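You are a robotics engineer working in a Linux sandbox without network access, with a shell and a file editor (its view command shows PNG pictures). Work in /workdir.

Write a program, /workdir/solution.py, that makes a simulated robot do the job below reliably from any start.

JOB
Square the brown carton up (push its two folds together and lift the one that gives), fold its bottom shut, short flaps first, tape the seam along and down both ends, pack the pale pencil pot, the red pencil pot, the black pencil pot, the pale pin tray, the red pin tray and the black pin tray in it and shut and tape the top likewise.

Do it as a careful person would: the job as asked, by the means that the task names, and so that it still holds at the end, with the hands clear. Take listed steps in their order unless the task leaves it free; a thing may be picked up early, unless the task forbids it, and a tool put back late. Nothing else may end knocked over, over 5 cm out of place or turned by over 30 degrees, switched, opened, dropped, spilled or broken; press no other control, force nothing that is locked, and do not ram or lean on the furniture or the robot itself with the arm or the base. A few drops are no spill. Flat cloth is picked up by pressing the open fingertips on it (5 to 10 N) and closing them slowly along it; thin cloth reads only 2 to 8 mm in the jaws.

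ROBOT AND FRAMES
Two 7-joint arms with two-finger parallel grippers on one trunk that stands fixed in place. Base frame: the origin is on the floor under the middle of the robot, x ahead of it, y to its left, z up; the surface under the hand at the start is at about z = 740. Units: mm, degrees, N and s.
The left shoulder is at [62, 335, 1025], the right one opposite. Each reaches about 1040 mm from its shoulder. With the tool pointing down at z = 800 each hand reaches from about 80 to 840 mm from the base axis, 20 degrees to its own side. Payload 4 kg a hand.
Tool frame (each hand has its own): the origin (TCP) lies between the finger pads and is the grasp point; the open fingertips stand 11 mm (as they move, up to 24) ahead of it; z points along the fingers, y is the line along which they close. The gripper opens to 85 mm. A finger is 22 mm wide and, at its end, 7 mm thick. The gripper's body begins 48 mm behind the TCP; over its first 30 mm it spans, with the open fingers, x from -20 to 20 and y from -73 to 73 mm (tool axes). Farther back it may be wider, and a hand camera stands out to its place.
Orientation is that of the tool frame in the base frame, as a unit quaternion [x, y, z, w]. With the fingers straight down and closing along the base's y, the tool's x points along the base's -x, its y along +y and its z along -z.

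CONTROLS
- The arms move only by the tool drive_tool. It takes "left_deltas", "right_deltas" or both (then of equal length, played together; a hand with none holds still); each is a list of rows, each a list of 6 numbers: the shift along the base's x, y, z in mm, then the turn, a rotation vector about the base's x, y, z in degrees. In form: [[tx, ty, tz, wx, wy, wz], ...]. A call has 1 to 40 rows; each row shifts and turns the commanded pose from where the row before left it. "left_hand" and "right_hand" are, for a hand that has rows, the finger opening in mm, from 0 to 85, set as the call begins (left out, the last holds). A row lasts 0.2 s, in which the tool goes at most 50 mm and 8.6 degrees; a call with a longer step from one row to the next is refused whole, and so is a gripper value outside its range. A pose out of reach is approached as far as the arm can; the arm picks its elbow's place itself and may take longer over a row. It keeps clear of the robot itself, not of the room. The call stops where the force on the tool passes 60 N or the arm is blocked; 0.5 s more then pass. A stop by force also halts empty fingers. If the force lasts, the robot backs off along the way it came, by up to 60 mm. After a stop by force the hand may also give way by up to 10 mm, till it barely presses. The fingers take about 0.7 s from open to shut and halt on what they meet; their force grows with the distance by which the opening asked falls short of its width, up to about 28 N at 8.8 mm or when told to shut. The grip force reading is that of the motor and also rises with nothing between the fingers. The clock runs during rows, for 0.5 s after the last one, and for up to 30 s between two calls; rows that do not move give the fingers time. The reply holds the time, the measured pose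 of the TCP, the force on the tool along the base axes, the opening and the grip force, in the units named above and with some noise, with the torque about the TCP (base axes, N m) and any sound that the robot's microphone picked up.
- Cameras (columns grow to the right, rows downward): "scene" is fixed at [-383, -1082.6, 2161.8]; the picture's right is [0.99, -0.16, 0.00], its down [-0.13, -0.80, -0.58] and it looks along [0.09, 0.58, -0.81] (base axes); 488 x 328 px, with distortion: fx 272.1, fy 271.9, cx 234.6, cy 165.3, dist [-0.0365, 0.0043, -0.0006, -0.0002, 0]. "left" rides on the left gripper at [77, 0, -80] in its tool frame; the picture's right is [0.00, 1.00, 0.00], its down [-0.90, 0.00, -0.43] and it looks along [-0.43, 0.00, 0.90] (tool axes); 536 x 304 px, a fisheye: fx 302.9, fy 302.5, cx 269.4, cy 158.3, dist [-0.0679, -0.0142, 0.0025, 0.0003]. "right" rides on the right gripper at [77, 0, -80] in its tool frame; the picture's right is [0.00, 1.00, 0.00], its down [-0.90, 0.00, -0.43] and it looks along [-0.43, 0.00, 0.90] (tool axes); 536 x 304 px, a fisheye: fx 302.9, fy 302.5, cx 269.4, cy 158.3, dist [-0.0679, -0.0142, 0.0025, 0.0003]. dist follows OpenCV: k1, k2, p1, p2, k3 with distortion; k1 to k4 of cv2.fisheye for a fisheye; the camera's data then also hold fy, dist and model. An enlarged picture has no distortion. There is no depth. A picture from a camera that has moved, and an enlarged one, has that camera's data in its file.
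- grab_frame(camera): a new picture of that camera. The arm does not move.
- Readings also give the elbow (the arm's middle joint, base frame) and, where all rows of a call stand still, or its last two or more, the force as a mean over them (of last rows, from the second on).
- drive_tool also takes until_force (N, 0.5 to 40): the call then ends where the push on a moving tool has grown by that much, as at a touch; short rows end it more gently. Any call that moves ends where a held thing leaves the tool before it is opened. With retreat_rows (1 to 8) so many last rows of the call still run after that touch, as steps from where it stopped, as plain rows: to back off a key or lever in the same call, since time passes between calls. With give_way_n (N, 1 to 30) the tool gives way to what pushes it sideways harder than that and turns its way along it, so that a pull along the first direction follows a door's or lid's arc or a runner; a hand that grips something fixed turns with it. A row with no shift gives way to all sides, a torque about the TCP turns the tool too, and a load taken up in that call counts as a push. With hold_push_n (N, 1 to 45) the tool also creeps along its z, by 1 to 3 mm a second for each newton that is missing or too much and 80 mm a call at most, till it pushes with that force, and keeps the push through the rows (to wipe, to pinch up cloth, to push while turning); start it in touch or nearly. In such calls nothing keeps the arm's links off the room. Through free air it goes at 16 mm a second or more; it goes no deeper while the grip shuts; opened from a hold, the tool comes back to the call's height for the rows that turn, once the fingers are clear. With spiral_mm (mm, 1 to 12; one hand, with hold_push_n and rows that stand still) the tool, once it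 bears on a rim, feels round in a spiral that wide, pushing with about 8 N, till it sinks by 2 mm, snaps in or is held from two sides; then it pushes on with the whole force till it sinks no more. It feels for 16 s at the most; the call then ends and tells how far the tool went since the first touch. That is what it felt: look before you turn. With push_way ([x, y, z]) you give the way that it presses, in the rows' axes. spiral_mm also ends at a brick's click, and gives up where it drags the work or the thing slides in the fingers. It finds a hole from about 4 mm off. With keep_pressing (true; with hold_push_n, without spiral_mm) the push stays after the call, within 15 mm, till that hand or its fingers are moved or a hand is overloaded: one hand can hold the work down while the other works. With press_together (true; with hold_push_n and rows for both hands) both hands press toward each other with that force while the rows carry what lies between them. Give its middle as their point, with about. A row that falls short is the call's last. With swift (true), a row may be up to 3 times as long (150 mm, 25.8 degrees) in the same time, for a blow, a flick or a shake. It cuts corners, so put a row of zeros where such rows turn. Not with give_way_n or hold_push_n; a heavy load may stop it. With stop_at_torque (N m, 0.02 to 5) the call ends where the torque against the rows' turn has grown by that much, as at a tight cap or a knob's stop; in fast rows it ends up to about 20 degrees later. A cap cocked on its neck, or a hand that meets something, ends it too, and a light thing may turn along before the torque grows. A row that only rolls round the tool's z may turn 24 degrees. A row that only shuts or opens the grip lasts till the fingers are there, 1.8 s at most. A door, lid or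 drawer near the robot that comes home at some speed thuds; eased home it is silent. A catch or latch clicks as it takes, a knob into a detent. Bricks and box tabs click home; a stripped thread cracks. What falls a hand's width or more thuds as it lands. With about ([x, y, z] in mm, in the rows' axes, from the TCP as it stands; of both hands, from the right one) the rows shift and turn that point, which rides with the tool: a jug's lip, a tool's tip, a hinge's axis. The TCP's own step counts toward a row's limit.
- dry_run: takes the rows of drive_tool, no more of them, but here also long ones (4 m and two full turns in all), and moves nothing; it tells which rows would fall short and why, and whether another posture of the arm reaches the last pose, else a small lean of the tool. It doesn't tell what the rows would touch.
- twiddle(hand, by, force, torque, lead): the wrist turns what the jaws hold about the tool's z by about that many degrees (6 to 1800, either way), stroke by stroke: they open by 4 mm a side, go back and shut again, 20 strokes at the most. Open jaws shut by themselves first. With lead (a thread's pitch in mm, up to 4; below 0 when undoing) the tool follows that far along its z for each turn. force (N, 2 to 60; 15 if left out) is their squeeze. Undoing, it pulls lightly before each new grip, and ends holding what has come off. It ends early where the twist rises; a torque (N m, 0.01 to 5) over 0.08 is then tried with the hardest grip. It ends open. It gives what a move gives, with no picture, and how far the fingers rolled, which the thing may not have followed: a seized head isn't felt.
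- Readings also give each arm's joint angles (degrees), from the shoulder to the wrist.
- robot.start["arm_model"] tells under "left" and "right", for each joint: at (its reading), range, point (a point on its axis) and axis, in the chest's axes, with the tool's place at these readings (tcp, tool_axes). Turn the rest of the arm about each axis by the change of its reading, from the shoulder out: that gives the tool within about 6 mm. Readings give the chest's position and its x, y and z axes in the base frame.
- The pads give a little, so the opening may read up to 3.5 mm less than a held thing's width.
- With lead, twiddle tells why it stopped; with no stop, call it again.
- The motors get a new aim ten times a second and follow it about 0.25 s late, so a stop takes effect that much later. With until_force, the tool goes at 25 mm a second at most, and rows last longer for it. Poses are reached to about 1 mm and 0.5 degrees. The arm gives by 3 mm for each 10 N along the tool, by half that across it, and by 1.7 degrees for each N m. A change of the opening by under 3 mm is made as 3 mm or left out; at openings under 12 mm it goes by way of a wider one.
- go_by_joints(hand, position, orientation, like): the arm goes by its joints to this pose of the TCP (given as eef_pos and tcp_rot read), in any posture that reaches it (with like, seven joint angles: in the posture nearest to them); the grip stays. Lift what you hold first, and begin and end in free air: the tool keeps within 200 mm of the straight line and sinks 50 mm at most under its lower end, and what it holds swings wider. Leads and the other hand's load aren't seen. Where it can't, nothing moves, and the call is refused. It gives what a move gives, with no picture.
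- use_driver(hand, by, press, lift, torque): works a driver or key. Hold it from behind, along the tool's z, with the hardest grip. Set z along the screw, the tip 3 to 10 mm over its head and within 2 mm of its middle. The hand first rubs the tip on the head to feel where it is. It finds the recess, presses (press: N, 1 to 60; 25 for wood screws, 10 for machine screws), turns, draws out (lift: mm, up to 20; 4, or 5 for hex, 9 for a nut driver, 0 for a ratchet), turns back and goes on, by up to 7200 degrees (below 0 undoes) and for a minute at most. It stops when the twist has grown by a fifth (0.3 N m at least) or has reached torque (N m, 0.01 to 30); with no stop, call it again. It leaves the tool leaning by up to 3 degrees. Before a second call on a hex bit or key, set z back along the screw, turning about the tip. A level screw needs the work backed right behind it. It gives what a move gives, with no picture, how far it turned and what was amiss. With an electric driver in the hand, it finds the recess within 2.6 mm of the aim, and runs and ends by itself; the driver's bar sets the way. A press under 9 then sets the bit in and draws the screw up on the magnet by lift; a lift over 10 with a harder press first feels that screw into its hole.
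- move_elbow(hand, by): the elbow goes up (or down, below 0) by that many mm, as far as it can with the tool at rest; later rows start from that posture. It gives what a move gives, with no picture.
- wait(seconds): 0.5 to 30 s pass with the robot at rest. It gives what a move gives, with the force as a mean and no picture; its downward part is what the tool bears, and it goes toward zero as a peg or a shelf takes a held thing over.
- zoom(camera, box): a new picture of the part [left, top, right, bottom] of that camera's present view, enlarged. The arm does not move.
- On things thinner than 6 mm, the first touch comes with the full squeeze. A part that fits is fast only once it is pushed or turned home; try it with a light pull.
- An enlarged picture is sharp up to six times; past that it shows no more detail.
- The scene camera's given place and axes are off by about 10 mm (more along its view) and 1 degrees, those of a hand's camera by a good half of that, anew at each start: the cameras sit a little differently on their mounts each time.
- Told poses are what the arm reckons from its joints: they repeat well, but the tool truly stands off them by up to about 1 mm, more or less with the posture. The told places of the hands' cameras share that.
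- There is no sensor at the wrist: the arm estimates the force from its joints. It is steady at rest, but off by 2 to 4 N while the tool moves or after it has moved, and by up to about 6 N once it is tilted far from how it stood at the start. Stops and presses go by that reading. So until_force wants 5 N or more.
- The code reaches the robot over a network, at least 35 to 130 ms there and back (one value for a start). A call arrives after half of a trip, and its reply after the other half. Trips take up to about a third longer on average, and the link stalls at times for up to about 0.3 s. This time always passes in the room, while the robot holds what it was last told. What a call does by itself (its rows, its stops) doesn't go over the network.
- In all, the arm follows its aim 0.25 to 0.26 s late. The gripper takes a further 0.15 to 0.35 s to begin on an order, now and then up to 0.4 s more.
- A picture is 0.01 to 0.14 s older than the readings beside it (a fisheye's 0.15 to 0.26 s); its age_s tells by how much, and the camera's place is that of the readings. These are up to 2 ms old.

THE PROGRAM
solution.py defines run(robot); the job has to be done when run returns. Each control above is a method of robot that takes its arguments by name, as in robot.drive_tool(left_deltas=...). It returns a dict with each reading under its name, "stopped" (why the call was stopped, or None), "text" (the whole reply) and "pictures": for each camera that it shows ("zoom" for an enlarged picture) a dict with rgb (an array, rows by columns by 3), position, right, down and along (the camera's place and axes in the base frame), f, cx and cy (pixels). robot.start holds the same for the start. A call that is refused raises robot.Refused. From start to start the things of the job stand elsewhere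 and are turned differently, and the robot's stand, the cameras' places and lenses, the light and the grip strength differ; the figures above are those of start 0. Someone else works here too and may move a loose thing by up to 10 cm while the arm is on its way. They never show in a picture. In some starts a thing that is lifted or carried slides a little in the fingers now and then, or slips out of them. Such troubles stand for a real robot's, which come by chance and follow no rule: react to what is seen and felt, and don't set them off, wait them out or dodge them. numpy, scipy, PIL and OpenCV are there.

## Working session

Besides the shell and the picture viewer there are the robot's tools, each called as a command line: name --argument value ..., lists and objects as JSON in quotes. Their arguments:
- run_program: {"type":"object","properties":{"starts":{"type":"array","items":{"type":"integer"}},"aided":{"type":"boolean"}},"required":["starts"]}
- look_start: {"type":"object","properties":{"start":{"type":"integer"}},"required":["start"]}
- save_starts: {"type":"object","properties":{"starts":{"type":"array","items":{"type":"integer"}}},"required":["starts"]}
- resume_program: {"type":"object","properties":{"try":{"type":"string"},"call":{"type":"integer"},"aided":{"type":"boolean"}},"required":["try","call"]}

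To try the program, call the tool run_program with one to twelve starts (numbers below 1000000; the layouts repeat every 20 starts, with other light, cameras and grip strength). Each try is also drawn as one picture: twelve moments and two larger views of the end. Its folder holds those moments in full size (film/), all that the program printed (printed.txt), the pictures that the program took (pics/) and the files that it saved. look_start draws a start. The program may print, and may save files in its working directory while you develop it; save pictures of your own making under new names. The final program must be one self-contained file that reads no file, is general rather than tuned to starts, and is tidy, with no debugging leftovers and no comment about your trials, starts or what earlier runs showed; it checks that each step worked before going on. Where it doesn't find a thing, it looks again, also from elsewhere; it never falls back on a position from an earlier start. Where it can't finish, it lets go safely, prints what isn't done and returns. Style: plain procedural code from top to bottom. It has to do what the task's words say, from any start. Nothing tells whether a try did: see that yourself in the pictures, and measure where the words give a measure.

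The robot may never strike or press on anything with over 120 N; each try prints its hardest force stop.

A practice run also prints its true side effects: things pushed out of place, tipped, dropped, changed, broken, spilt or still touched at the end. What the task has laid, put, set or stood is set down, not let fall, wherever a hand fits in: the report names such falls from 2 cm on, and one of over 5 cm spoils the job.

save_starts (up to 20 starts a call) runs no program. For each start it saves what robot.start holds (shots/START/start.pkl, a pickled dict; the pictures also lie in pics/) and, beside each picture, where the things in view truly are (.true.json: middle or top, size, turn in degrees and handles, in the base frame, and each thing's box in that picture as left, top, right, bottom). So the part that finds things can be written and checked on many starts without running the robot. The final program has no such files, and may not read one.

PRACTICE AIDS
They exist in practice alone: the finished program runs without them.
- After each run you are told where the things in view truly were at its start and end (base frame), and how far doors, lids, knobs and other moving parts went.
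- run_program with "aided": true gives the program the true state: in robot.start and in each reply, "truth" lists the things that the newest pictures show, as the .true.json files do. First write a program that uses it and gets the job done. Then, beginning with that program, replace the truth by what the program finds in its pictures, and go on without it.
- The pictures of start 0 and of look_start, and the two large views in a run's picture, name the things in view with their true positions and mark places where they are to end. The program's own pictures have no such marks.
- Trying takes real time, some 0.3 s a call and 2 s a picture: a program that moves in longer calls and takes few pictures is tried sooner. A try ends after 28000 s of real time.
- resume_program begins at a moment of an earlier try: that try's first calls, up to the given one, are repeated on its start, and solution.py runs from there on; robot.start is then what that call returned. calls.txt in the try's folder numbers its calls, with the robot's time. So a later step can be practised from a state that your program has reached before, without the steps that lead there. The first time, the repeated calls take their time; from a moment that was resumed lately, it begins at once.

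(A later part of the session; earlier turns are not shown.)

run_program --starts '[132,133,134,135,136,137,138,139,146,147,149,141]' --aided false

```text
start 132: the program ran to its end; ended at 1208 s after 454 calls; force stops 0; side effects: none; picture: runs/095_start132/film.png
truly, at the start (base frame, mm): brown carton middle [423.0, -205.0, 742.0], turned -90.0 degrees; pale pencil pot middle [300.0, 170.0, 775.0], turned -51.0 degrees; brown carton inside top [381.0, -205.0, 823.0], turned -90.0 degrees; red pencil pot middle [420.0, 203.0, 775.0], turned -122.0 degrees; black pencil pot middle [630.0, 108.0, 775.0], turned 86.0 degrees; pale pin tray middle [282.0, 19.0, 757.0], turned -173.0 degrees; red pin tray middle [406.0, -4.0, 757.0], turned 29.0 degrees; black pin tray middle [638.0, 0.0, 757.0], turned -55.0 degrees; brown carton left wall middle [423.0, -175.0, 748.0], turned to 2.0 degrees (shut 90.0, open 0.0); brown carton left bottom flap middle [338.0, -175.0, 748.0], turned to 0.0 degrees (shut 90.0, open 0.0); brown carton front bottom flap middle [334.0, -205.0, 742.0], turned to 0.0 degrees (shut 90.0, open 0.0); brown carton left top flap middle [508.0, -175.0, 748.0], turned to 0.0 degrees (shut 90.0, open 0.0); brown carton back wall middle [423.0, -365.0, 751.0], turned to 178.0 degrees (shut 90.0, open 0.0); brown carton front top flap middle [512.0, -205.0, 742.0], turned to 0.0 degrees (shut 90.0, open 0.0); brown carton back bottom flap middle [334.0, -365.0, 751.0], turned to 0.0 degrees (shut 90.0, open 0.0); brown carton back top flap middle [512.0, -365.0, 751.0], turned to 0.0 degrees (shut 90.0, open 0.0)
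truly, at the end (base frame, mm): brown carton middle [538.0, -322.0, 790.0], turned -79.0 degrees; peen hammer middle [328.0, 612.0, 788.0], turned -90.0 degrees; paper label middle [546.0, 620.0, 816.0], turned -90.0 degrees; red tape gun middle [444.0, -617.0, 769.0], turned 10.0 degrees; brown carton right top flap middle [471.0, -409.0, 834.0], turned to 89.9 degrees (shut 90.0, open 0.0); label feeder middle [599.0, 620.0, 777.0], turned -90.0 degrees; brown carton right wall middle [479.0, -448.0, 790.0], turned to 89.2 degrees (shut 90.0, open 0.0); brown carton back top flap middle [418.0, -347.0, 838.0], turned to 90.1 degrees (shut 90.0, open 0.0)
truly, parts that move: brown carton left wall turns from 90 (shut) to 0 (open) degrees: 2 at the start, 2 to 134.3 on the way, 89.2 at the end; brown carton left bottom flap turns from 90 (shut) to 0 (open) degrees: 0 at the start, 0 to 93.2 on the way, 89.7 at the end; brown carton front bottom flap turns from 90 (shut) to 0 (open) degrees: 0 at the start, 0 to 90.4 on the way, 90 at the end; brown carton left top flap turns from 90 (shut) to 0 (open) degrees: 0 at the start, 0 to 94.3 on the way, 89.9 at the end; brown carton back wall turns from 90 (shut) to 0 (open) degrees: 178 at the start, 45.7 to 178 on the way, 90.8 at the end; brown carton front top flap turns from 90 (shut) to 0 (open) degrees: 0 at the start, -40.5 to 90.3 on the way, 90.2 at the end; brown carton back bottom flap turns from 90 (shut) to 0 (open) degrees: 0 at the start, -4.4 to 90.3 on the way, 90 at the end; brown carton back top flap turns from 90 (shut) to 0 (open) degrees: 0 at the start, -36.3 to 90.5 on the way, 90.1 at the end

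start 133: the program ran to its end; ended at 1237 s after 483 calls; force stops 0; side effects: none; picture: runs/095_start133/film.png
truly, at the start (base frame, mm): brown carton middle [369.0, -77.0, 742.0], turned -78.0 degrees; pale pencil pot middle [414.0, 231.0, 775.0], turned 64.0 degrees; brown carton inside top [328.0, -86.0, 823.0], turned -78.0 degrees; red pencil pot middle [601.0, 334.0, 775.0], turned -49.0 degrees; black pencil pot middle [516.0, 229.0, 775.0], turned 90.0 degrees; pale pin tray middle [350.0, 115.0, 757.0], turned -107.0 degrees; red pin tray middle [477.0, 131.0, 757.0], turned -136.0 degrees; black pin tray middle [638.0, 198.0, 757.0], turned -10.0 degrees; brown carton left wall middle [362.0, -48.0, 748.0], turned to 2.0 degrees (shut 90.0, open 0.0); brown carton left top flap middle [445.0, -30.0, 748.0], turned to 0.0 degrees (shut 90.0, open 0.0); brown carton left bottom flap middle [279.0, -66.0, 748.0], turned to 0.0 degrees (shut 90.0, open 0.0); brown carton front top flap middle [456.0, -59.0, 742.0], turned to 0.0 degrees (shut 90.0, open 0.0); brown carton front bottom flap middle [282.0, -96.0, 742.0], turned to 0.0 degrees (shut 90.0, open 0.0); brown carton back wall middle [403.0, -234.0, 751.0], turned to 178.0 degrees (shut 90.0, open 0.0); brown carton back top flap middle [490.0, -215.0, 751.0], turned to 0.0 degrees (shut 90.0, open 0.0); brown carton back bottom flap middle [316.0, -253.0, 751.0], turned to 0.0 degrees (shut 90.0, open 0.0)
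truly, at the end (base frame, mm): brown carton middle [577.0, -173.0, 790.0], turned -70.0 degrees; peen hammer middle [328.0, 762.0, 788.0], turned -90.0 degrees; paper label middle [546.0, 770.0, 816.0], turned -90.0 degrees; label feeder middle [599.0, 770.0, 777.0], turned -90.0 degrees
truly, parts that move: brown carton left wall turns from 90 (shut) to 0 (open) degrees: 2 at the start, 2 to 134 on the way, 89.8 at the end; brown carton left top flap turns from 90 (shut) to 0 (open) degrees: 0 at the start, 0 to 94.1 on the way, 90 at the end; brown carton left bottom flap turns from 90 (shut) to 0 (open) degrees: 0 at the start, 0 to 93.6 on the way, 89.7 at the end; brown carton front top flap turns from 90 (shut) to 0 (open) degrees: 0 at the start, -38.2 to 90.3 on the way, 90.3 at the end; brown carton front bottom flap turns from 90 (shut) to 0 (open) degrees: 0 at the start, 0 to 90.5 on the way, 90 at the end; brown carton back wall turns from 90 (shut) to 0 (open) degrees: 178 at the start, 46 to 178 on the way, 90.2 at the end; brown carton back top flap turns from 90 (shut) to 0 (open) degrees: 0 at the start, -37.3 to 90.5 on the way, 90.2 at the end; brown carton back bottom flap turns from 90 (shut) to 0 (open) degrees: 0 at the start, -3.3 to 90.3 on the way, 90 at the end

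start 134: the program ran to its end; ended at 1147 s after 420 calls; force stops 0; side effects: none; picture: runs/095_start134/film.png
truly, at the start (base frame, mm): brown carton middle [365.0, -180.0, 742.0], turned -98.0 degrees; pale pencil pot middle [258.0, 233.0, 775.0], turned 136.0 degrees; brown carton inside top [324.0, -173.0, 823.0], turned -98.0 degrees; red pencil pot middle [450.0, 117.0, 775.0], turned -104.0 degrees; black pencil pot middle [346.0, 183.0, 775.0], turned -20.0 degrees; pale pin tray middle [253.0, 109.0, 757.0], turned 95.0 degrees; red pin tray middle [434.0, 5.0, 757.0], turned -104.0 degrees; black pin tray middle [455.0, 245.0, 757.0], turned 73.0 degrees; leaflet middle [653.0, -150.0, 873.0], turned -87.0 degrees; brown carton left top flap middle [454.0, -162.0, 748.0], turned to 0.0 degrees (shut 90.0, open 0.0); brown carton front top flap middle [453.0, -193.0, 742.0], turned to 0.0 degrees (shut 90.0, open 0.0); brown carton left wall middle [370.0, -150.0, 748.0], turned to 2.0 degrees (shut 90.0, open 0.0); brown carton back top flap middle [430.0, -351.0, 751.0], turned to 0.0 degrees (shut 90.0, open 0.0); brown carton left bottom flap middle [286.0, -137.0, 748.0], turned to 0.0 degrees (shut 90.0, open 0.0); brown carton back wall middle [342.0, -338.0, 751.0], turned to 178.0 degrees (shut 90.0, open 0.0); brown carton front bottom flap middle [277.0, -166.0, 742.0], turned to 0.0 degrees (shut 90.0, open 0.0)
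truly, at the end (base frame, mm): brown carton middle [450.0, -380.0, 790.0], turned -90.0 degrees; peen hammer middle [278.0, 662.0, 788.0], turned -90.0 degrees; brown carton right top flap middle [368.0, -453.0, 834.0], turned to 89.9 degrees (shut 90.0, open 0.0); brown carton right wall middle [368.0, -494.0, 790.0], turned to 88.6 degrees (shut 90.0, open 0.0); label feeder middle [549.0, 670.0, 777.0], turned -90.0 degrees; red tape gun middle [487.0, -583.0, 769.0], turned 21.0 degrees; brown carton back top flap middle [327.0, -384.0, 838.0], turned to 90.1 degrees (shut 90.0, open 0.0); brown carton front top flap middle [409.0, -380.0, 838.0], turned to 90.2 degrees (shut 90.0, open 0.0); brown carton back wall middle [286.0, -384.0, 790.0], turned to 91.4 degrees (shut 90.0, open 0.0)
truly, parts that move: brown carton left top flap turns from 90 (shut) to 0 (open) degrees: 0 at the start, 0 to 94.9 on the way, 89.9 at the end; brown carton front top flap turns from 90 (shut) to 0 (open) degrees: 0 at the start, -34.8 to 90.3 on the way, 90.2 at the end; brown carton left wall turns from 90 (shut) to 0 (open) degrees: 2 at the start, 2 to 134 on the way, 88.6 at the end; brown carton back top flap turns from 90 (shut) to 0 (open) degrees: 0 at the start, -41.4 to 90.5 on the way, 90.1 at the end; brown carton left bottom flap turns from 90 (shut) to 0 (open) degrees: 0 at the start, 0 to 94.5 on the way, 89.7 at the end; brown carton back wall turns from 90 (shut) to 0 (open) degrees: 178 at the start, 46 to 178 on the way, 91.4 at the end; brown carton front bottom flap turns from 90 (shut) to 0 (open) degrees: 0 at the start, 0 to 90.4 on the way, 90 at the end; brown carton back bottom flap turns from 90 (shut) to 0 (open) degrees: 0 at the start, -3.8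 to 90.3 on the way, 90 at the end

start 135: the program ran to its end; ended at 1237 s after 447 calls; force stops 0; side effects: none; picture: runs/095_start135/film.png
truly, at the start (base frame, mm): brown carton middle [377.0, -258.0, 742.0], turned -64.0 degrees; pale pencil pot middle [299.0, 229.0, 775.0], turned 35.0 degrees; brown carton inside top [340.0, -277.0, 823.0], turned -64.0 degrees; red pencil pot middle [503.0, -16.0, 775.0], turned -103.0 degrees; black pencil pot middle [388.0, 210.0, 775.0], turned -118.0 degrees; pale pin tray middle [377.0, -39.0, 757.0], turned 48.0 degrees; red pin tray middle [580.0, 202.0, 757.0], turned -65.0 degrees; black pin tray middle [360.0, 101.0, 757.0], turned 144.0 degrees; brown carton left top flap middle [440.0, -194.0, 748.0], turned to 0.0 degrees (shut 90.0, open 0.0); brown carton front top flap middle [457.0, -219.0, 742.0], turned to 0.0 degrees (shut 90.0, open 0.0); leaflet middle [737.0, -213.0, 873.0], turned -82.0 degrees; brown carton left wall middle [364.0, -231.0, 748.0], turned to 2.0 degrees (shut 90.0, open 0.0); brown carton back top flap middle [528.0, -363.0, 751.0], turned to 0.0 degrees (shut 90.0, open 0.0); brown carton back wall middle [448.0, -402.0, 751.0], turned to 178.0 degrees (shut 90.0, open 0.0); brown carton left bottom flap middle [288.0, -269.0, 748.0], turned to 0.0 degrees (shut 90.0, open 0.0); brown carton front bottom flap middle [298.0, -298.0, 742.0], turned to 0.0 degrees (shut 90.0, open 0.0)
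truly, at the end (base frame, mm): brown carton middle [543.0, -326.0, 790.0], turned -80.0 degrees; peen hammer middle [328.0, 612.0, 788.0], turned -90.0 degrees; paper label middle [546.0, 620.0, 816.0], turned -90.0 degrees; red tape gun middle [462.0, -630.0, 769.0], turned 17.0 degrees; brown carton right top flap middle [475.0, -411.0, 834.0], turned to 89.9 degrees (shut 90.0, open 0.0); brown carton right wall middle [482.0, -451.0, 790.0], turned to 89.6 degrees (shut 90.0, open 0.0); label feeder middle [599.0, 620.0, 777.0], turned -90.0 degrees; brown carton back top flap middle [422.0, -348.0, 838.0], turned to 90.2 degrees (shut 90.0, open 0.0)
truly, parts that move: brown carton left top flap turns from 90 (shut) to 0 (open) degrees: 0 at the start, 0 to 93.3 on the way, 89.9 at the end; brown carton front top flap turns from 90 (shut) to 0 (open) degrees: 0 at the start, -37.4 to 90.3 on the way, 90.2 at the end; brown carton left wall turns from 90 (shut) to 0 (open) degrees: 2 at the start, 2 to 134 on the way, 89.6 at the end; brown carton back top flap turns from 90 (shut) to 0 (open) degrees: 0 at the start, -38.2 to 90.4 on the way, 90.2 at the end; brown carton back wall turns from 90 (shut) to 0 (open) degrees: 178 at the start, 46 to 178 on the way, 90.4 at the end; brown carton left bottom flap turns from 90 (shut) to 0 (open) degrees: 0 at the start, 0 to 93.6 on the way, 89.7 at the end; brown carton front bottom flap turns from 90 (shut) to 0 (open) degrees: 0 at the start, 0 to 90.5 on the way, 90 at the end; brown carton back bottom flap turns from 90 (shut) to 0 (open) degrees: 0 at the start, -2.9 to 90.3 on the way, 90 at the end
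Trouble while trying to stand it upright: the carton is not fast between the hands

start 136: the program ran to its end; ended at 1115 s after 424 calls; force stops 0; side effects: none; picture: runs/095_start136/film.png
truly, at the start (base frame, mm): brown carton middle [423.0, -155.0, 742.0], turned -90.0 degrees; pale pencil pot middle [343.0, 135.0, 775.0], turned -144.0 degrees; brown carton inside top [381.0, -155.0, 823.0], turned -90.0 degrees; red pencil pot middle [409.0, 215.0, 775.0], turned 86.0 degrees; black pencil pot middle [516.0, 150.0, 775.0], turned -158.0 degrees; pale pin tray middle [343.0, 35.0, 757.0], turned 85.0 degrees; red pin tray middle [311.0, 266.0, 757.0], turned -67.0 degrees; black pin tray middle [468.0, 61.0, 757.0], turned 25.0 degrees; brown carton left wall middle [423.0, -125.0, 748.0], turned to 2.0 degrees (shut 90.0, open 0.0); brown carton left top flap middle [508.0, -125.0, 748.0], turned to 0.0 degrees (shut 90.0, open 0.0); brown carton front top flap middle [512.0, -155.0, 742.0], turned to 0.0 degrees (shut 90.0, open 0.0); brown carton left bottom flap middle [338.0, -125.0, 748.0], turned to 0.0 degrees (shut 90.0, open 0.0); brown carton front bottom flap middle [334.0, -155.0, 742.0], turned to 0.0 degrees (shut 90.0, open 0.0); brown carton back wall middle [423.0, -315.0, 751.0], turned to 178.0 degrees (shut 90.0, open 0.0); brown carton back top flap middle [512.0, -315.0, 751.0], turned to 0.0 degrees (shut 90.0, open 0.0); brown carton back bottom flap middle [334.0, -315.0, 751.0], turned to 0.0 degrees (shut 90.0, open 0.0)
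truly, at the end (base frame, mm): brown carton middle [551.0, -267.0, 790.0], turned -68.0 degrees; peen hammer middle [328.0, 662.0, 788.0], turned -90.0 degrees; paper label middle [546.0, 670.0, 816.0], turned -90.0 degrees; red tape gun middle [442.0, -570.0, 769.0], turned 10.0 degrees; label feeder middle [599.0, 670.0, 777.0], turned -90.0 degrees
truly, parts that move: brown carton left wall turns from 90 (shut) to 0 (open) degrees: 2 at the start, 2 to 134.2 on the way, 88.4 at the end; brown carton left top flap turns from 90 (shut) to 0 (open) degrees: 0 at the start, 0 to 93.4 on the way, 90 at the end; brown carton front top flap turns from 90 (shut) to 0 (open) degrees: 0 at the start, -32.6 to 90.3 on the way, 90.3 at the end; brown carton left bottom flap turns from 90 (shut) to 0 (open) degrees: 0 at the start, 0 to 94.1 on the way, 89.7 at the end; brown carton front bottom flap turns from 90 (shut) to 0 (open) degrees: 0 at the start, 0 to 90.4 on the way, 90 at the end; brown carton back wall turns from 90 (shut) to 0 (open) degrees: 178 at the start, 45.8 to 178 on the way, 91.6 at the end; brown carton back top flap turns from 90 (shut) to 0 (open) degrees: 0 at the start, -43.5 to 90.4 on the way, 90.2 at the end; brown carton back bottom flap turns from 90 (shut) to 0 (open) degrees: 0 at the start, -3.4 to 90.3 on the way, 90 at the end

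start 137: the program ran to its end; ended at 1848 s after 747 calls; force stops 0; side effects: none; picture: runs/095_start137/film.png
truly, at the start (base frame, mm): brown carton middle [339.0, -158.0, 742.0], turned -82.0 degrees; pale pencil pot middle [378.0, 190.0, 775.0], turned -90.0 degrees; brown carton inside top [297.0, -164.0, 823.0], turned -82.0 degrees; red pencil pot middle [525.0, 189.0, 775.0], turned -163.0 degrees; black pencil pot middle [695.0, 141.0, 775.0], turned -176.0 degrees; pale pin tray middle [314.0, 29.0, 757.0], turned -144.0 degrees; red pin tray middle [467.0, 38.0, 757.0], turned 124.0 degrees; black pin tray middle [590.0, 54.0, 757.0], turned 164.0 degrees; brown carton left top flap middle [419.0, -116.0, 748.0], turned to 0.0 degrees (shut 90.0, open 0.0); brown carton front top flap middle [427.0, -146.0, 742.0], turned to 0.0 degrees (shut 90.0, open 0.0); brown carton left wall middle [335.0, -128.0, 748.0], turned to 2.0 degrees (shut 90.0, open 0.0); brown carton back top flap middle [450.0, -304.0, 751.0], turned to 0.0 degrees (shut 90.0, open 0.0); brown carton back wall middle [362.0, -316.0, 751.0], turned to 178.0 degrees (shut 90.0, open 0.0); brown carton left bottom flap middle [250.0, -140.0, 748.0], turned to 0.0 degrees (shut 90.0, open 0.0); brown carton front bottom flap middle [251.0, -171.0, 742.0], turned to 0.0 degrees (shut 90.0, open 0.0); brown carton back bottom flap middle [274.0, -329.0, 751.0], turned to 0.0 degrees (shut 90.0, open 0.0)
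truly, at the end (base frame, mm): brown carton middle [439.0, -331.0, 790.0], turned -96.0 degrees; pale pin tray middle [370.0, 64.0, 757.0], turned -148.0 degrees; peen hammer middle [328.0, 662.0, 788.0], turned -90.0 degrees; paper label middle [546.0, 670.0, 816.0], turned -90.0 degrees; brown carton right top flap middle [349.0, -394.0, 834.0], turned to 90.0 degrees (shut 90.0, open 0.0); brown carton right wall middle [345.0, -435.0, 790.0], turned to 88.7 degrees (shut 90.0, open 0.0); red tape gun middle [478.0, -527.0, 769.0], turned 18.0 degrees; label feeder middle [599.0, 670.0, 777.0], turned -90.0 degrees
truly, parts that move: brown carton left top flap turns from 90 (shut) to 0 (open) degrees: 0 at the start, -1.4 to 94.6 on the way, 90 at the end; brown carton front top flap turns from 90 (shut) to 0 (open) degrees: 0 at the start, -41.6 to 90.3 on the way, 90.3 at the end; brown carton left wall turns from 90 (shut) to 0 (open) degrees: 2 at the start, 2 to 133.4 on the way, 88.7 at the end; brown carton back top flap turns from 90 (shut) to 0 (open) degrees: 0 at the start, -37.6 to 90.5 on the way, 90.2 at the end; brown carton back wall turns from 90 (shut) to 0 (open) degrees: 178 at the start, 46.6 to 178 on the way, 91.3 at the end; brown carton left bottom flap turns from 90 (shut) to 0 (open) degrees: 0 at the start, 0 to 93.4 on the way, 89.7 at the end; brown carton front bottom flap turns from 90 (shut) to 0 (open) degrees: 0 at the start, 0 to 90.4 on the way, 90 at the end; brown carton back bottom flap turns from 90 (shut) to 0 (open) degrees: 0 at the start, -4.3 to 90.3 on the way, 90 at the end
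Trouble while trying to stand it upright: the carton is not fast between the hands
Trouble while trying to open its top: the left hand did not get where it should
Trouble while trying to open its top: the left hand did not get where it should
Trouble while trying to open its top: the left hand did not get where it should
Trouble while trying to pack the red pencil pot: the red pencil pot is no longer under the hand
Trouble while trying to pack the red pin tray: something is in the way of the fingers
Trouble while trying to pack the black pin tray: the left hand did not get where it should
Trouble while trying to fold its top shut: a long flap has not come down

start 138: the program ran to its end; ended at 1881 s after 778 calls; force stops 0; side effects: none; picture: runs/095_start138/film.png
truly, at the start (base frame, mm): brown carton middle [448.0, -280.0, 742.0], turned -71.0 degrees; pale pencil pot middle [447.0, 100.0, 775.0], turned -102.0 degrees; brown carton inside top [408.0, -294.0, 823.0], turned -71.0 degrees; red pencil pot middle [367.0, -93.0, 775.0], turned 169.0 degrees; black pencil pot middle [351.0, 47.0, 775.0], turned 20.0 degrees; pale pin tray middle [590.0, 93.0, 757.0], turned 57.0 degrees; red pin tray middle [460.0, -11.0, 757.0], turned 166.0 degrees; black pin tray middle [627.0, -114.0, 757.0], turned -147.0 degrees; brown carton back wall middle [501.0, -430.0, 751.0], turned to 178.0 degrees (shut 90.0, open 0.0); brown carton back bottom flap middle [417.0, -460.0, 751.0], turned to 0.0 degrees (shut 90.0, open 0.0); brown carton back top flap middle [584.0, -401.0, 751.0], turned to 0.0 degrees (shut 90.0, open 0.0); brown carton front bottom flap middle [364.0, -309.0, 742.0], turned to 0.0 degrees (shut 90.0, open 0.0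); brown carton left wall middle [438.0, -251.0, 748.0], turned to 2.0 degrees (shut 90.0, open 0.0); brown carton left bottom flap middle [358.0, -279.0, 748.0], turned to 0.0 degrees (shut 90.0, open 0.0); brown carton front top flap middle [532.0, -250.0, 742.0], turned to 0.0 degrees (shut 90.0, open 0.0); brown carton left top flap middle [518.0, -223.0, 748.0], turned to 0.0 degrees (shut 90.0, open 0.0)
truly, at the end (base frame, mm): brown carton middle [512.0, -497.0, 790.0], turned -64.0 degrees; pale pencil pot middle [450.0, -455.0, 782.0], turned -64.0 degrees; brown carton inside top [438.0, -533.0, 748.0], turned -64.0 degrees; red pencil pot middle [476.0, -504.0, 780.0], turned 26.0 degrees; black pencil pot middle [505.0, -571.0, 782.0], turned 26.0 degrees; pale pin tray middle [384.0, -489.0, 764.0], turned -154.0 degrees; red pin tray middle [408.0, -542.0, 761.0], turned -154.0 degrees; black pin tray middle [438.0, -604.0, 764.0], turned -154.0 degrees; brown carton back top flap middle [354.0, -573.0, 877.0], turned to -16.2 degrees (shut 90.0, open 0.0); brown carton right top flap middle [486.0, -634.0, 875.0], turned to -0.0 degrees (shut 90.0, open 0.0); brown carton back wall middle [364.0, -568.0, 790.0], turned to 90.1 degrees (shut 90.0, open 0.0); brown carton right wall middle [486.0, -634.0, 790.0], turned to 89.9 degrees (shut 90.0, open 0.0); brown carton left top flap middle [390.0, -433.0, 875.0], turned to 1.4 degrees (shut 90.0, open 0.0); brown carton front top flap middle [522.0, -492.0, 877.0], turned to -16.8 degrees (shut 90.0, open 0.0); brown carton right bottom flap middle [469.0, -597.0, 746.0], turned to 89.7 degrees (shut 90.0, open 0.0); brown carton back bottom flap middle [401.0, -551.0, 742.0], turned to 89.9 degrees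 (shut 90.0, open 0.0)
truly, parts that move: brown carton back wall turns from 90 (shut) to 0 (open) degrees: 178 at the start, 45.9 to 178 on the way, 90.1 at the end; brown carton back bottom flap turns from 90 (shut) to 0 (open) degrees: 0 at the start, -2.7 to 90.3 on the way, 89.9 at the end; brown carton back top flap turns from 90 (shut) to 0 (open) degrees: 0 at the start, -38 to 1.4 on the way, -16.2 at the end; brown carton front bottom flap turns from 90 (shut) to 0 (open) degrees: 0 at the start, 0 to 90.5 on the way, 89.9 at the end; brown carton left wall turns from 90 (shut) to 0 (open) degrees: 2 at the start, 2 to 134.1 on the way, 89.9 at the end; brown carton left bottom flap turns from 90 (shut) to 0 (open) degrees: 0 at the start, 0 to 93.8 on the way, 89.7 at the end; brown carton front top flap turns from 90 (shut) to 0 (open) degrees: 0 at the start, -39.1 to 2.7 on the way, -16.8 at the end; brown carton left top flap turns from 90 (shut) to 0 (open) degrees: 0 at the start, 0 to 3.7 on the way, 1.4 at the end
Trouble while trying to pack the pale pin tray: the pale pin tray has slipped out of the fingers
Trouble while trying to pack the pale pin tray: the pale pin tray does not go down into its place
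Trouble while trying to pack the pale pin tray: the pale pin tray does not go down into its place
Trouble while trying to fold its top shut: the left hand did not get where it should
Trouble while trying to fold its top shut: the left hand did not get where it should
Trouble while trying to fold its top shut: the left hand did not get where it should
Trouble while trying to fold its top shut: the left hand did not get where it should
Trouble while trying to fold its top shut: the left hand did not get where it should
Trouble while trying to fold its top shut: the left hand did not get where it should
Trouble while trying to fold its top shut: the left hand did not get where it should
Trouble while trying to fold its top shut: the left hand did not get where it should
Trouble while trying to fold its top shut: the left hand did not get where it should
Not done: fold its top shut; tape its top; put the tape gun back

start 139: the program ran to its end; ended at 109 s after 89 calls; force stops 0; side effects: none; picture: runs/095_start139/film.png
truly, at the start (base frame, mm): brown carton middle [399.0, -247.0, 742.0], turned -106.0 degrees; pale pencil pot middle [526.0, 191.0, 775.0], turned -63.0 degrees; brown carton inside top [358.0, -236.0, 823.0], turned -106.0 degrees; red pencil pot middle [348.0, 62.0, 775.0], turned -94.0 degrees; black pencil pot middle [412.0, -35.0, 775.0], turned -96.0 degrees; pale pin tray middle [311.0, -55.0, 757.0], turned -6.0 degrees; red pin tray middle [487.0, 53.0, 757.0], turned 83.0 degrees; black pin tray middle [635.0, -64.0, 757.0], turned 103.0 degrees; brown carton left top flap middle [489.0, -242.0, 748.0], turned to 0.0 degrees (shut 90.0, open 0.0); brown carton front top flap middle [484.0, -272.0, 742.0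], turned to 0.0 degrees (shut 90.0, open 0.0); brown carton left wall middle [407.0, -218.0, 748.0], turned to 2.0 degrees (shut 90.0, open 0.0); leaflet middle [680.0, -397.0, 873.0], turned -99.0 degrees; brown carton back top flap middle [440.0, -426.0, 751.0], turned to 0.0 degrees (shut 90.0, open 0.0); brown carton back wall middle [355.0, -401.0, 751.0], turned to 178.0 degrees (shut 90.0, open 0.0); brown carton left bottom flap middle [325.0, -195.0, 748.0], turned to 0.0 degrees (shut 90.0, open 0.0); brown carton front bottom flap middle [313.0, -223.0, 742.0], turned to 0.0 degrees (shut 90.0, open 0.0)
truly, at the end (base frame, mm): brown carton middle [399.0, -247.0, 742.0], turned -106.0 degrees; pale pencil pot middle [526.0, 191.0, 775.0], turned -63.0 degrees; brown carton inside top [358.0, -236.0, 823.0], turned -106.0 degrees; red pencil pot middle [348.0, 62.0, 775.0], turned -94.0 degrees; black pencil pot middle [412.0, -35.0, 775.0], turned -96.0 degrees; pale pin tray middle [311.0, -55.0, 757.0], turned -6.0 degrees; red pin tray middle [487.0, 53.0, 757.0], turned 83.0 degrees; black pin tray middle [635.0, -64.0, 757.0], turned 103.0 degrees; peen hammer middle [328.0, 562.0, 788.0], turned -90.0 degrees; wire nail middle [432.0, 667.0, 774.0], turned -90.0 degrees; wire nail middle [472.0, 667.0, 774.0], turned -90.0 degrees; red tape gun middle [476.0, -719.0, 769.0], turned -1.0 degrees; paper label middle [546.0, 570.0, 816.0], turned -90.0 degrees; label feeder middle [599.0, 570.0, 777.0], turned -90.0 degrees; brown carton right top flap middle [428.0, -453.0, 745.0], turned to -0.0 degrees (shut 90.0, open 0.0); brown carton right wall middle [347.0, -430.0, 745.0], turned to 2.0 degrees (shut 90.0, open 0.0)
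truly, parts that move: brown carton left top flap turns from 90 (shut) to 0 (open) degrees: 0 at the start, 0 to 0 on the way, 0 at the end; brown carton front top flap turns from 90 (shut) to 0 (open) degrees: 0 at the start, 0 to 0 on the way, 0 at the end; brown carton left wall turns from 90 (shut) to 0 (open) degrees: 2 at the start, 2 to 2 on the way, 2 at the end; brown carton back top flap turns from 90 (shut) to 0 (open) degrees: 0 at the start, 0 to 0 on the way, 0 at the end; brown carton back wall turns from 90 (shut) to 0 (open) degrees: 178 at the start, 178 to 178 on the way, 178 at the end; brown carton left bottom flap turns from 90 (shut) to 0 (open) degrees: 0 at the start, 0 to 0 on the way, 0 at the end; brown carton front bottom flap turns from 90 (shut) to 0 (open) degrees: 0 at the start, 0 to 0 on the way, 0 at the end; brown carton back bottom flap turns from 90 (shut) to 0 (open) degrees: 0 at the start, 0 to 0 on the way, 0 at the end
  return _methods._mean(a, axis=axis, dtype=dtype,
  ret = um.true_divide(
Trouble while trying to find the things: zero-size array to reduction operation maximum which has no identity
Trouble while trying to find the things: 'types.SimpleNamespace' object has no attribute 'places'
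Trouble while trying to find the things: 'types.SimpleNamespace' object has no attribute 'places'
Trouble while trying to find the things: 'types.SimpleNamespace' object has no attribute 'places'
Trouble while trying to find the things: 'types.SimpleNamespace' object has no attribute 'places'
Trouble while trying to find the things: 'types.SimpleNamespace' object has no attribute 'places'
Trouble while trying to find the things: 'types.SimpleNamespace' object has no attribute 'places'
Trouble while trying to find the things: 'types.SimpleNamespace' object has no attribute 'places'
Trouble while trying to find the things: 'types.SimpleNamespace' object has no attribute 'places'
Not done: find the things; make room for the carton; square the carton up; stand it bottom up; fold its bottom shut; tape its bottom; stand it upright; open its top; pack the pale pencil pot; pack the red pencil pot; pack the black pencil pot; pack the pale pin tray; pack the red pin tray; pack the black pin tray; fold its top shut; tape its top; put the tape gun back

start 146: the program ran to its end; ended at 1414 s after 531 calls; force stops 0; side effects: none; picture: runs/095_start146/film.png
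truly, at the start (base frame, mm): brown carton middle [554.0, -135.0, 742.0], turned -114.0 degrees; pale pencil pot middle [470.0, 316.0, 775.0], turned 123.0 degrees; brown carton inside top [516.0, -118.0, 823.0], turned -114.0 degrees; red pencil pot middle [593.0, 303.0, 775.0], turned 141.0 degrees; black pencil pot middle [425.0, 182.0, 775.0], turned 172.0 degrees; pale pin tray middle [428.0, 88.0, 757.0], turned 42.0 degrees; red pin tray middle [537.0, 163.0, 757.0], turned 21.0 degrees; black pin tray middle [748.0, 122.0, 757.0], turned 135.0 degrees; brown carton front bottom flap middle [473.0, -98.0, 742.0], turned to 0.0 degrees (shut 90.0, open 0.0); brown carton left bottom flap middle [489.0, -73.0, 748.0], turned to 0.0 degrees (shut 90.0, open 0.0); brown carton back bottom flap middle [407.0, -244.0, 751.0], turned to 0.0 degrees (shut 90.0, open 0.0); brown carton left wall middle [567.0, -108.0, 748.0], turned to 2.0 degrees (shut 90.0, open 0.0); brown carton back wall middle [488.0, -281.0, 751.0], turned to 178.0 degrees (shut 90.0, open 0.0); brown carton left top flap middle [644.0, -143.0, 748.0], turned to 0.0 degrees (shut 90.0, open 0.0); brown carton front top flap middle [635.0, -172.0, 742.0], turned to 0.0 degrees (shut 90.0, open 0.0); brown carton back top flap middle [569.0, -317.0, 751.0], turned to 0.0 degrees (shut 90.0, open 0.0)
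truly, at the end (base frame, mm): brown carton middle [556.0, -256.0, 790.0], turned -71.0 degrees; peen hammer middle [428.0, 712.0, 788.0], turned -90.0 degrees; paper label middle [646.0, 720.0, 816.0], turned -90.0 degrees; red tape gun middle [578.0, -555.0, 769.0], turned 16.0 degrees
truly, parts that move: brown carton front bottom flap turns from 90 (shut) to 0 (open) degrees: 0 at the start, 0 to 90.4 on the way, 90 at the end; brown carton left bottom flap turns from 90 (shut) to 0 (open) degrees: 0 at the start, 0 to 93.6 on the way, 89.7 at the end; brown carton back bottom flap turns from 90 (shut) to 0 (open) degrees: 0 at the start, -4.1 to 90.3 on the way, 90 at the end; brown carton left wall turns from 90 (shut) to 0 (open) degrees: 2 at the start, 2 to 134.5 on the way, 88.2 at the end; brown carton back wall turns from 90 (shut) to 0 (open) degrees: 178 at the start, 45.5 to 178 on the way, 91.8 at the end; brown carton left top flap turns from 90 (shut) to 0 (open) degrees: 0 at the start, 0 to 95 on the way, 89.9 at the end; brown carton front top flap turns from 90 (shut) to 0 (open) degrees: 0 at the start, -39.8 to 90.3 on the way, 90.2 at the end; brown carton back top flap turns from 90 (shut) to 0 (open) degrees: 0 at the start, -36.4 to 90.4 on the way, 90.1 at the end
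Trouble while trying to stand it bottom up: the right hand did not get where it should
Trouble while trying to tape its top: the tape gun has slipped out of the fingers

start 147: the program ran to its end; ended at 1164 s after 444 calls; force stops 0; side effects: none; picture: runs/095_start147/film.png
truly, at the start (base frame, mm): brown carton middle [349.0, -135.0, 742.0], turned -73.0 degrees; pale pencil pot middle [384.0, 294.0, 775.0], turned -53.0 degrees; brown carton inside top [308.0, -147.0, 823.0], turned -73.0 degrees; red pencil pot middle [576.0, 346.0, 775.0], turned -66.0 degrees; black pencil pot middle [497.0, 120.0, 775.0], turned 90.0 degrees; pale pin tray middle [399.0, 75.0, 757.0], turned -81.0 degrees; red pin tray middle [339.0, 194.0, 757.0], turned -88.0 degrees; black pin tray middle [618.0, 173.0, 757.0], turned 113.0 degrees; brown carton left top flap middle [421.0, -81.0, 748.0], turned to 0.0 degrees (shut 90.0, open 0.0); brown carton front top flap middle [434.0, -109.0, 742.0], turned to 0.0 degrees (shut 90.0, open 0.0); brown carton left wall middle [340.0, -106.0, 748.0], turned to 2.0 degrees (shut 90.0, open 0.0); brown carton back top flap middle [480.0, -262.0, 751.0], turned to 0.0 degrees (shut 90.0, open 0.0); brown carton back wall middle [395.0, -288.0, 751.0], turned to 178.0 degrees (shut 90.0, open 0.0); brown carton left bottom flap middle [259.0, -130.0, 748.0], turned to 0.0 degrees (shut 90.0, open 0.0); brown carton front bottom flap middle [264.0, -160.0, 742.0], turned to 0.0 degrees (shut 90.0, open 0.0); brown carton back bottom flap middle [309.0, -313.0, 751.0], turned to 0.0 degrees (shut 90.0, open 0.0)
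truly, at the end (base frame, mm): brown carton middle [519.0, -272.0, 790.0], turned -70.0 degrees; peen hammer middle [328.0, 712.0, 788.0], turned -90.0 degrees; paper label middle [546.0, 720.0, 816.0], turned -90.0 degrees; label feeder middle [599.0, 720.0, 777.0], turned -90.0 degrees; red tape gun middle [552.0, -544.0, 769.0], turned 8.0 degrees; brown carton right top flap middle [466.0, -369.0, 834.0], turned to 90.0 degrees (shut 90.0, open 0.0); brown carton right wall middle [480.0, -407.0, 790.0], turned to 88.7 degrees (shut 90.0, open 0.0)
truly, parts that move: brown carton left top flap turns from 90 (shut) to 0 (open) degrees: 0 at the start, 0 to 94.6 on the way, 90 at the end; brown carton front top flap turns from 90 (shut) to 0 (open) degrees: 0 at the start, -40.1 to 90.3 on the way, 90.3 at the end; brown carton left wall turns from 90 (shut) to 0 (open) degrees: 2 at the start, 2 to 134.4 on the way, 88.7 at the end; brown carton back top flap turns from 90 (shut) to 0 (open) degrees: 0 at the start, -36.3 to 90.5 on the way, 90.1 at the end; brown carton back wall turns from 90 (shut) to 0 (open) degrees: 178 at the start, 45.6 to 178 on the way, 91.3 at the end; brown carton left bottom flap turns from 90 (shut) to 0 (open) degrees: 0 at the start, 0 to 93.4 on the way, 89.7 at the end; brown carton front bottom flap turns from 90 (shut) to 0 (open) degrees: 0 at the start, 0 to 90.4 on the way, 90 at the end; brown carton back bottom flap turns from 90 (shut) to 0 (open) degrees: 0 at the start, -4.2 to 90.3 on the way, 90 at the end

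start 149: the program ran to its end; ended at 1273 s after 499 calls; force stops 0; side effects: none; picture: runs/095_start149/film.png
truly, at the start (base frame, mm): brown carton middle [408.0, -76.0, 742.0], turned -70.0 degrees; pale pencil pot middle [529.0, 251.0, 775.0], turned -121.0 degrees; brown carton inside top [368.0, -91.0, 823.0], turned -70.0 degrees; red pencil pot middle [541.0, 158.0, 775.0], turned -42.0 degrees; black pencil pot middle [695.0, 231.0, 775.0], turned -80.0 degrees; pale pin tray middle [349.0, 112.0, 757.0], turned 173.0 degrees; red pin tray middle [361.0, 202.0, 757.0], turned -169.0 degrees; black pin tray middle [451.0, 362.0, 757.0], turned 76.0 degrees; brown carton left wall middle [398.0, -48.0, 748.0], turned to 2.0 degrees (shut 90.0, open 0.0); brown carton left top flap middle [478.0, -19.0, 748.0], turned to 0.0 degrees (shut 90.0, open 0.0); brown carton front top flap middle [491.0, -46.0, 742.0], turned to 0.0 degrees (shut 90.0, open 0.0); brown carton back wall middle [462.0, -227.0, 751.0], turned to 178.0 degrees (shut 90.0, open 0.0); brown carton back top flap middle [545.0, -197.0, 751.0], turned to 0.0 degrees (shut 90.0, open 0.0); brown carton left bottom flap middle [318.0, -77.0, 748.0], turned to 0.0 degrees (shut 90.0, open 0.0); brown carton front bottom flap middle [324.0, -106.0, 742.0], turned to 0.0 degrees (shut 90.0, open 0.0); brown carton back bottom flap middle [378.0, -257.0, 751.0], turned to 0.0 degrees (shut 90.0, open 0.0)
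truly, at the end (base frame, mm): brown carton middle [507.0, -216.0, 790.0], turned -71.0 degrees; peen hammer middle [378.0, 762.0, 788.0], turned -90.0 degrees; paper label middle [596.0, 770.0, 816.0], turned -90.0 degrees
truly, parts that move: brown carton left wall turns from 90 (shut) to 0 (open) degrees: 2 at the start, 2 to 133.7 on the way, 88.9 at the end; brown carton left top flap turns from 90 (shut) to 0 (open) degrees: 0 at the start, 0 to 94.6 on the way, 90 at the end; brown carton front top flap turns from 90 (shut) to 0 (open) degrees: 0 at the start, -42.2 to 90.3 on the way, 90.3 at the end; brown carton back wall turns from 90 (shut) to 0 (open) degrees: 178 at the start, 46.3 to 178 on the way, 91.1 at the end; brown carton back top flap turns from 90 (shut) to 0 (open) degrees: 0 at the start, -34.7 to 90.4 on the way, 90.1 at the end; brown carton left bottom flap turns from 90 (shut) to 0 (open) degrees: 0 at the start, 0 to 94 on the way, 89.7 at the end; brown carton front bottom flap turns from 90 (shut) to 0 (open) degrees: 0 at the start, -0.2 to 90.4 on the way, 90 at the end; brown carton back bottom flap turns from 90 (shut) to 0 (open) degrees: 0 at the start, -4.2 to 90.3 on the way, 90 at the end
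Trouble while trying to pack the black pencil pot: the fingers missed the black pencil pot

start 141: the program ran to its end; ended at 1132 s after 422 calls; force stops 0; side effects: none; picture: runs/095_start141/film.png
truly, at the start (base frame, mm): brown carton middle [588.0, -225.0, 742.0], turned -105.0 degrees; pale pencil pot middle [438.0, 32.0, 775.0], turned 101.0 degrees; brown carton inside top [547.0, -214.0, 823.0], turned -105.0 degrees; red pencil pot middle [496.0, 207.0, 775.0], turned -173.0 degrees; black pencil pot middle [534.0, 115.0, 775.0], turned -140.0 degrees; pale pin tray middle [388.0, -105.0, 757.0], turned -43.0 degrees; red pin tray middle [405.0, 199.0, 757.0], turned -129.0 degrees; black pin tray middle [572.0, 10.0, 757.0], turned -171.0 degrees; brown carton left bottom flap middle [513.0, -174.0, 748.0], turned to 0.0 degrees (shut 90.0, open 0.0); brown carton front bottom flap middle [502.0, -202.0, 742.0], turned to 0.0 degrees (shut 90.0, open 0.0); brown carton back bottom flap middle [461.0, -357.0, 751.0], turned to 0.0 degrees (shut 90.0, open 0.0); brown carton left wall middle [595.0, -196.0, 748.0], turned to 2.0 degrees (shut 90.0, open 0.0); brown carton back wall middle [547.0, -379.0, 751.0], turned to 178.0 degrees (shut 90.0, open 0.0); brown carton left top flap middle [678.0, -217.0, 748.0], turned to 0.0 degrees (shut 90.0, open 0.0); brown carton front top flap middle [674.0, -248.0, 742.0], turned to 0.0 degrees (shut 90.0, open 0.0); brown carton back top flap middle [633.0, -402.0, 751.0], turned to 0.0 degrees (shut 90.0, open 0.0)
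truly, at the end (base frame, mm): brown carton middle [553.0, -327.0, 790.0], turned -80.0 degrees; peen hammer middle [378.0, 612.0, 788.0], turned -90.0 degrees; paper label middle [596.0, 620.0, 816.0], turned -90.0 degrees; red tape gun middle [544.0, -651.0, 769.0], turned 35.0 degrees; brown carton right top flap middle [484.0, -412.0, 834.0], turned to 89.9 degrees (shut 90.0, open 0.0); brown carton right wall middle [491.0, -452.0, 790.0], turned to 89.1 degrees (shut 90.0, open 0.0); brown carton back top flap middle [432.0, -350.0, 838.0], turned to 90.1 degrees (shut 90.0, open 0.0)
truly, parts that move: brown carton left bottom flap turns from 90 (shut) to 0 (open) degrees: 0 at the start, 0 to 93.5 on the way, 89.7 at the end; brown carton front bottom flap turns from 90 (shut) to 0 (open) degrees: 0 at the start, 0 to 90.4 on the way, 90 at the end; brown carton back bottom flap turns from 90 (shut) to 0 (open) degrees: 0 at the start, -2.5 to 90.3 on the way, 90 at the end; brown carton left wall turns from 90 (shut) to 0 (open) degrees: 2 at the start, 2 to 133.7 on the way, 89.1 at the end; brown carton back wall turns from 90 (shut) to 0 (open) degrees: 178 at the start, 46.3 to 178 on the way, 90.9 at the end; brown carton left top flap turns from 90 (shut) to 0 (open) degrees: 0 at the start, 0 to 94.4 on the way, 89.9 at the end; brown carton front top flap turns from 90 (shut) to 0 (open) degrees: 0 at the start, -44.9 to 90.3 on the way, 90.2 at the end; brown carton back top flap turns from 90 (shut) to 0 (open) degrees: 0 at the start, -30.6 to 90.4 on the way, 90.1 at the end
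```

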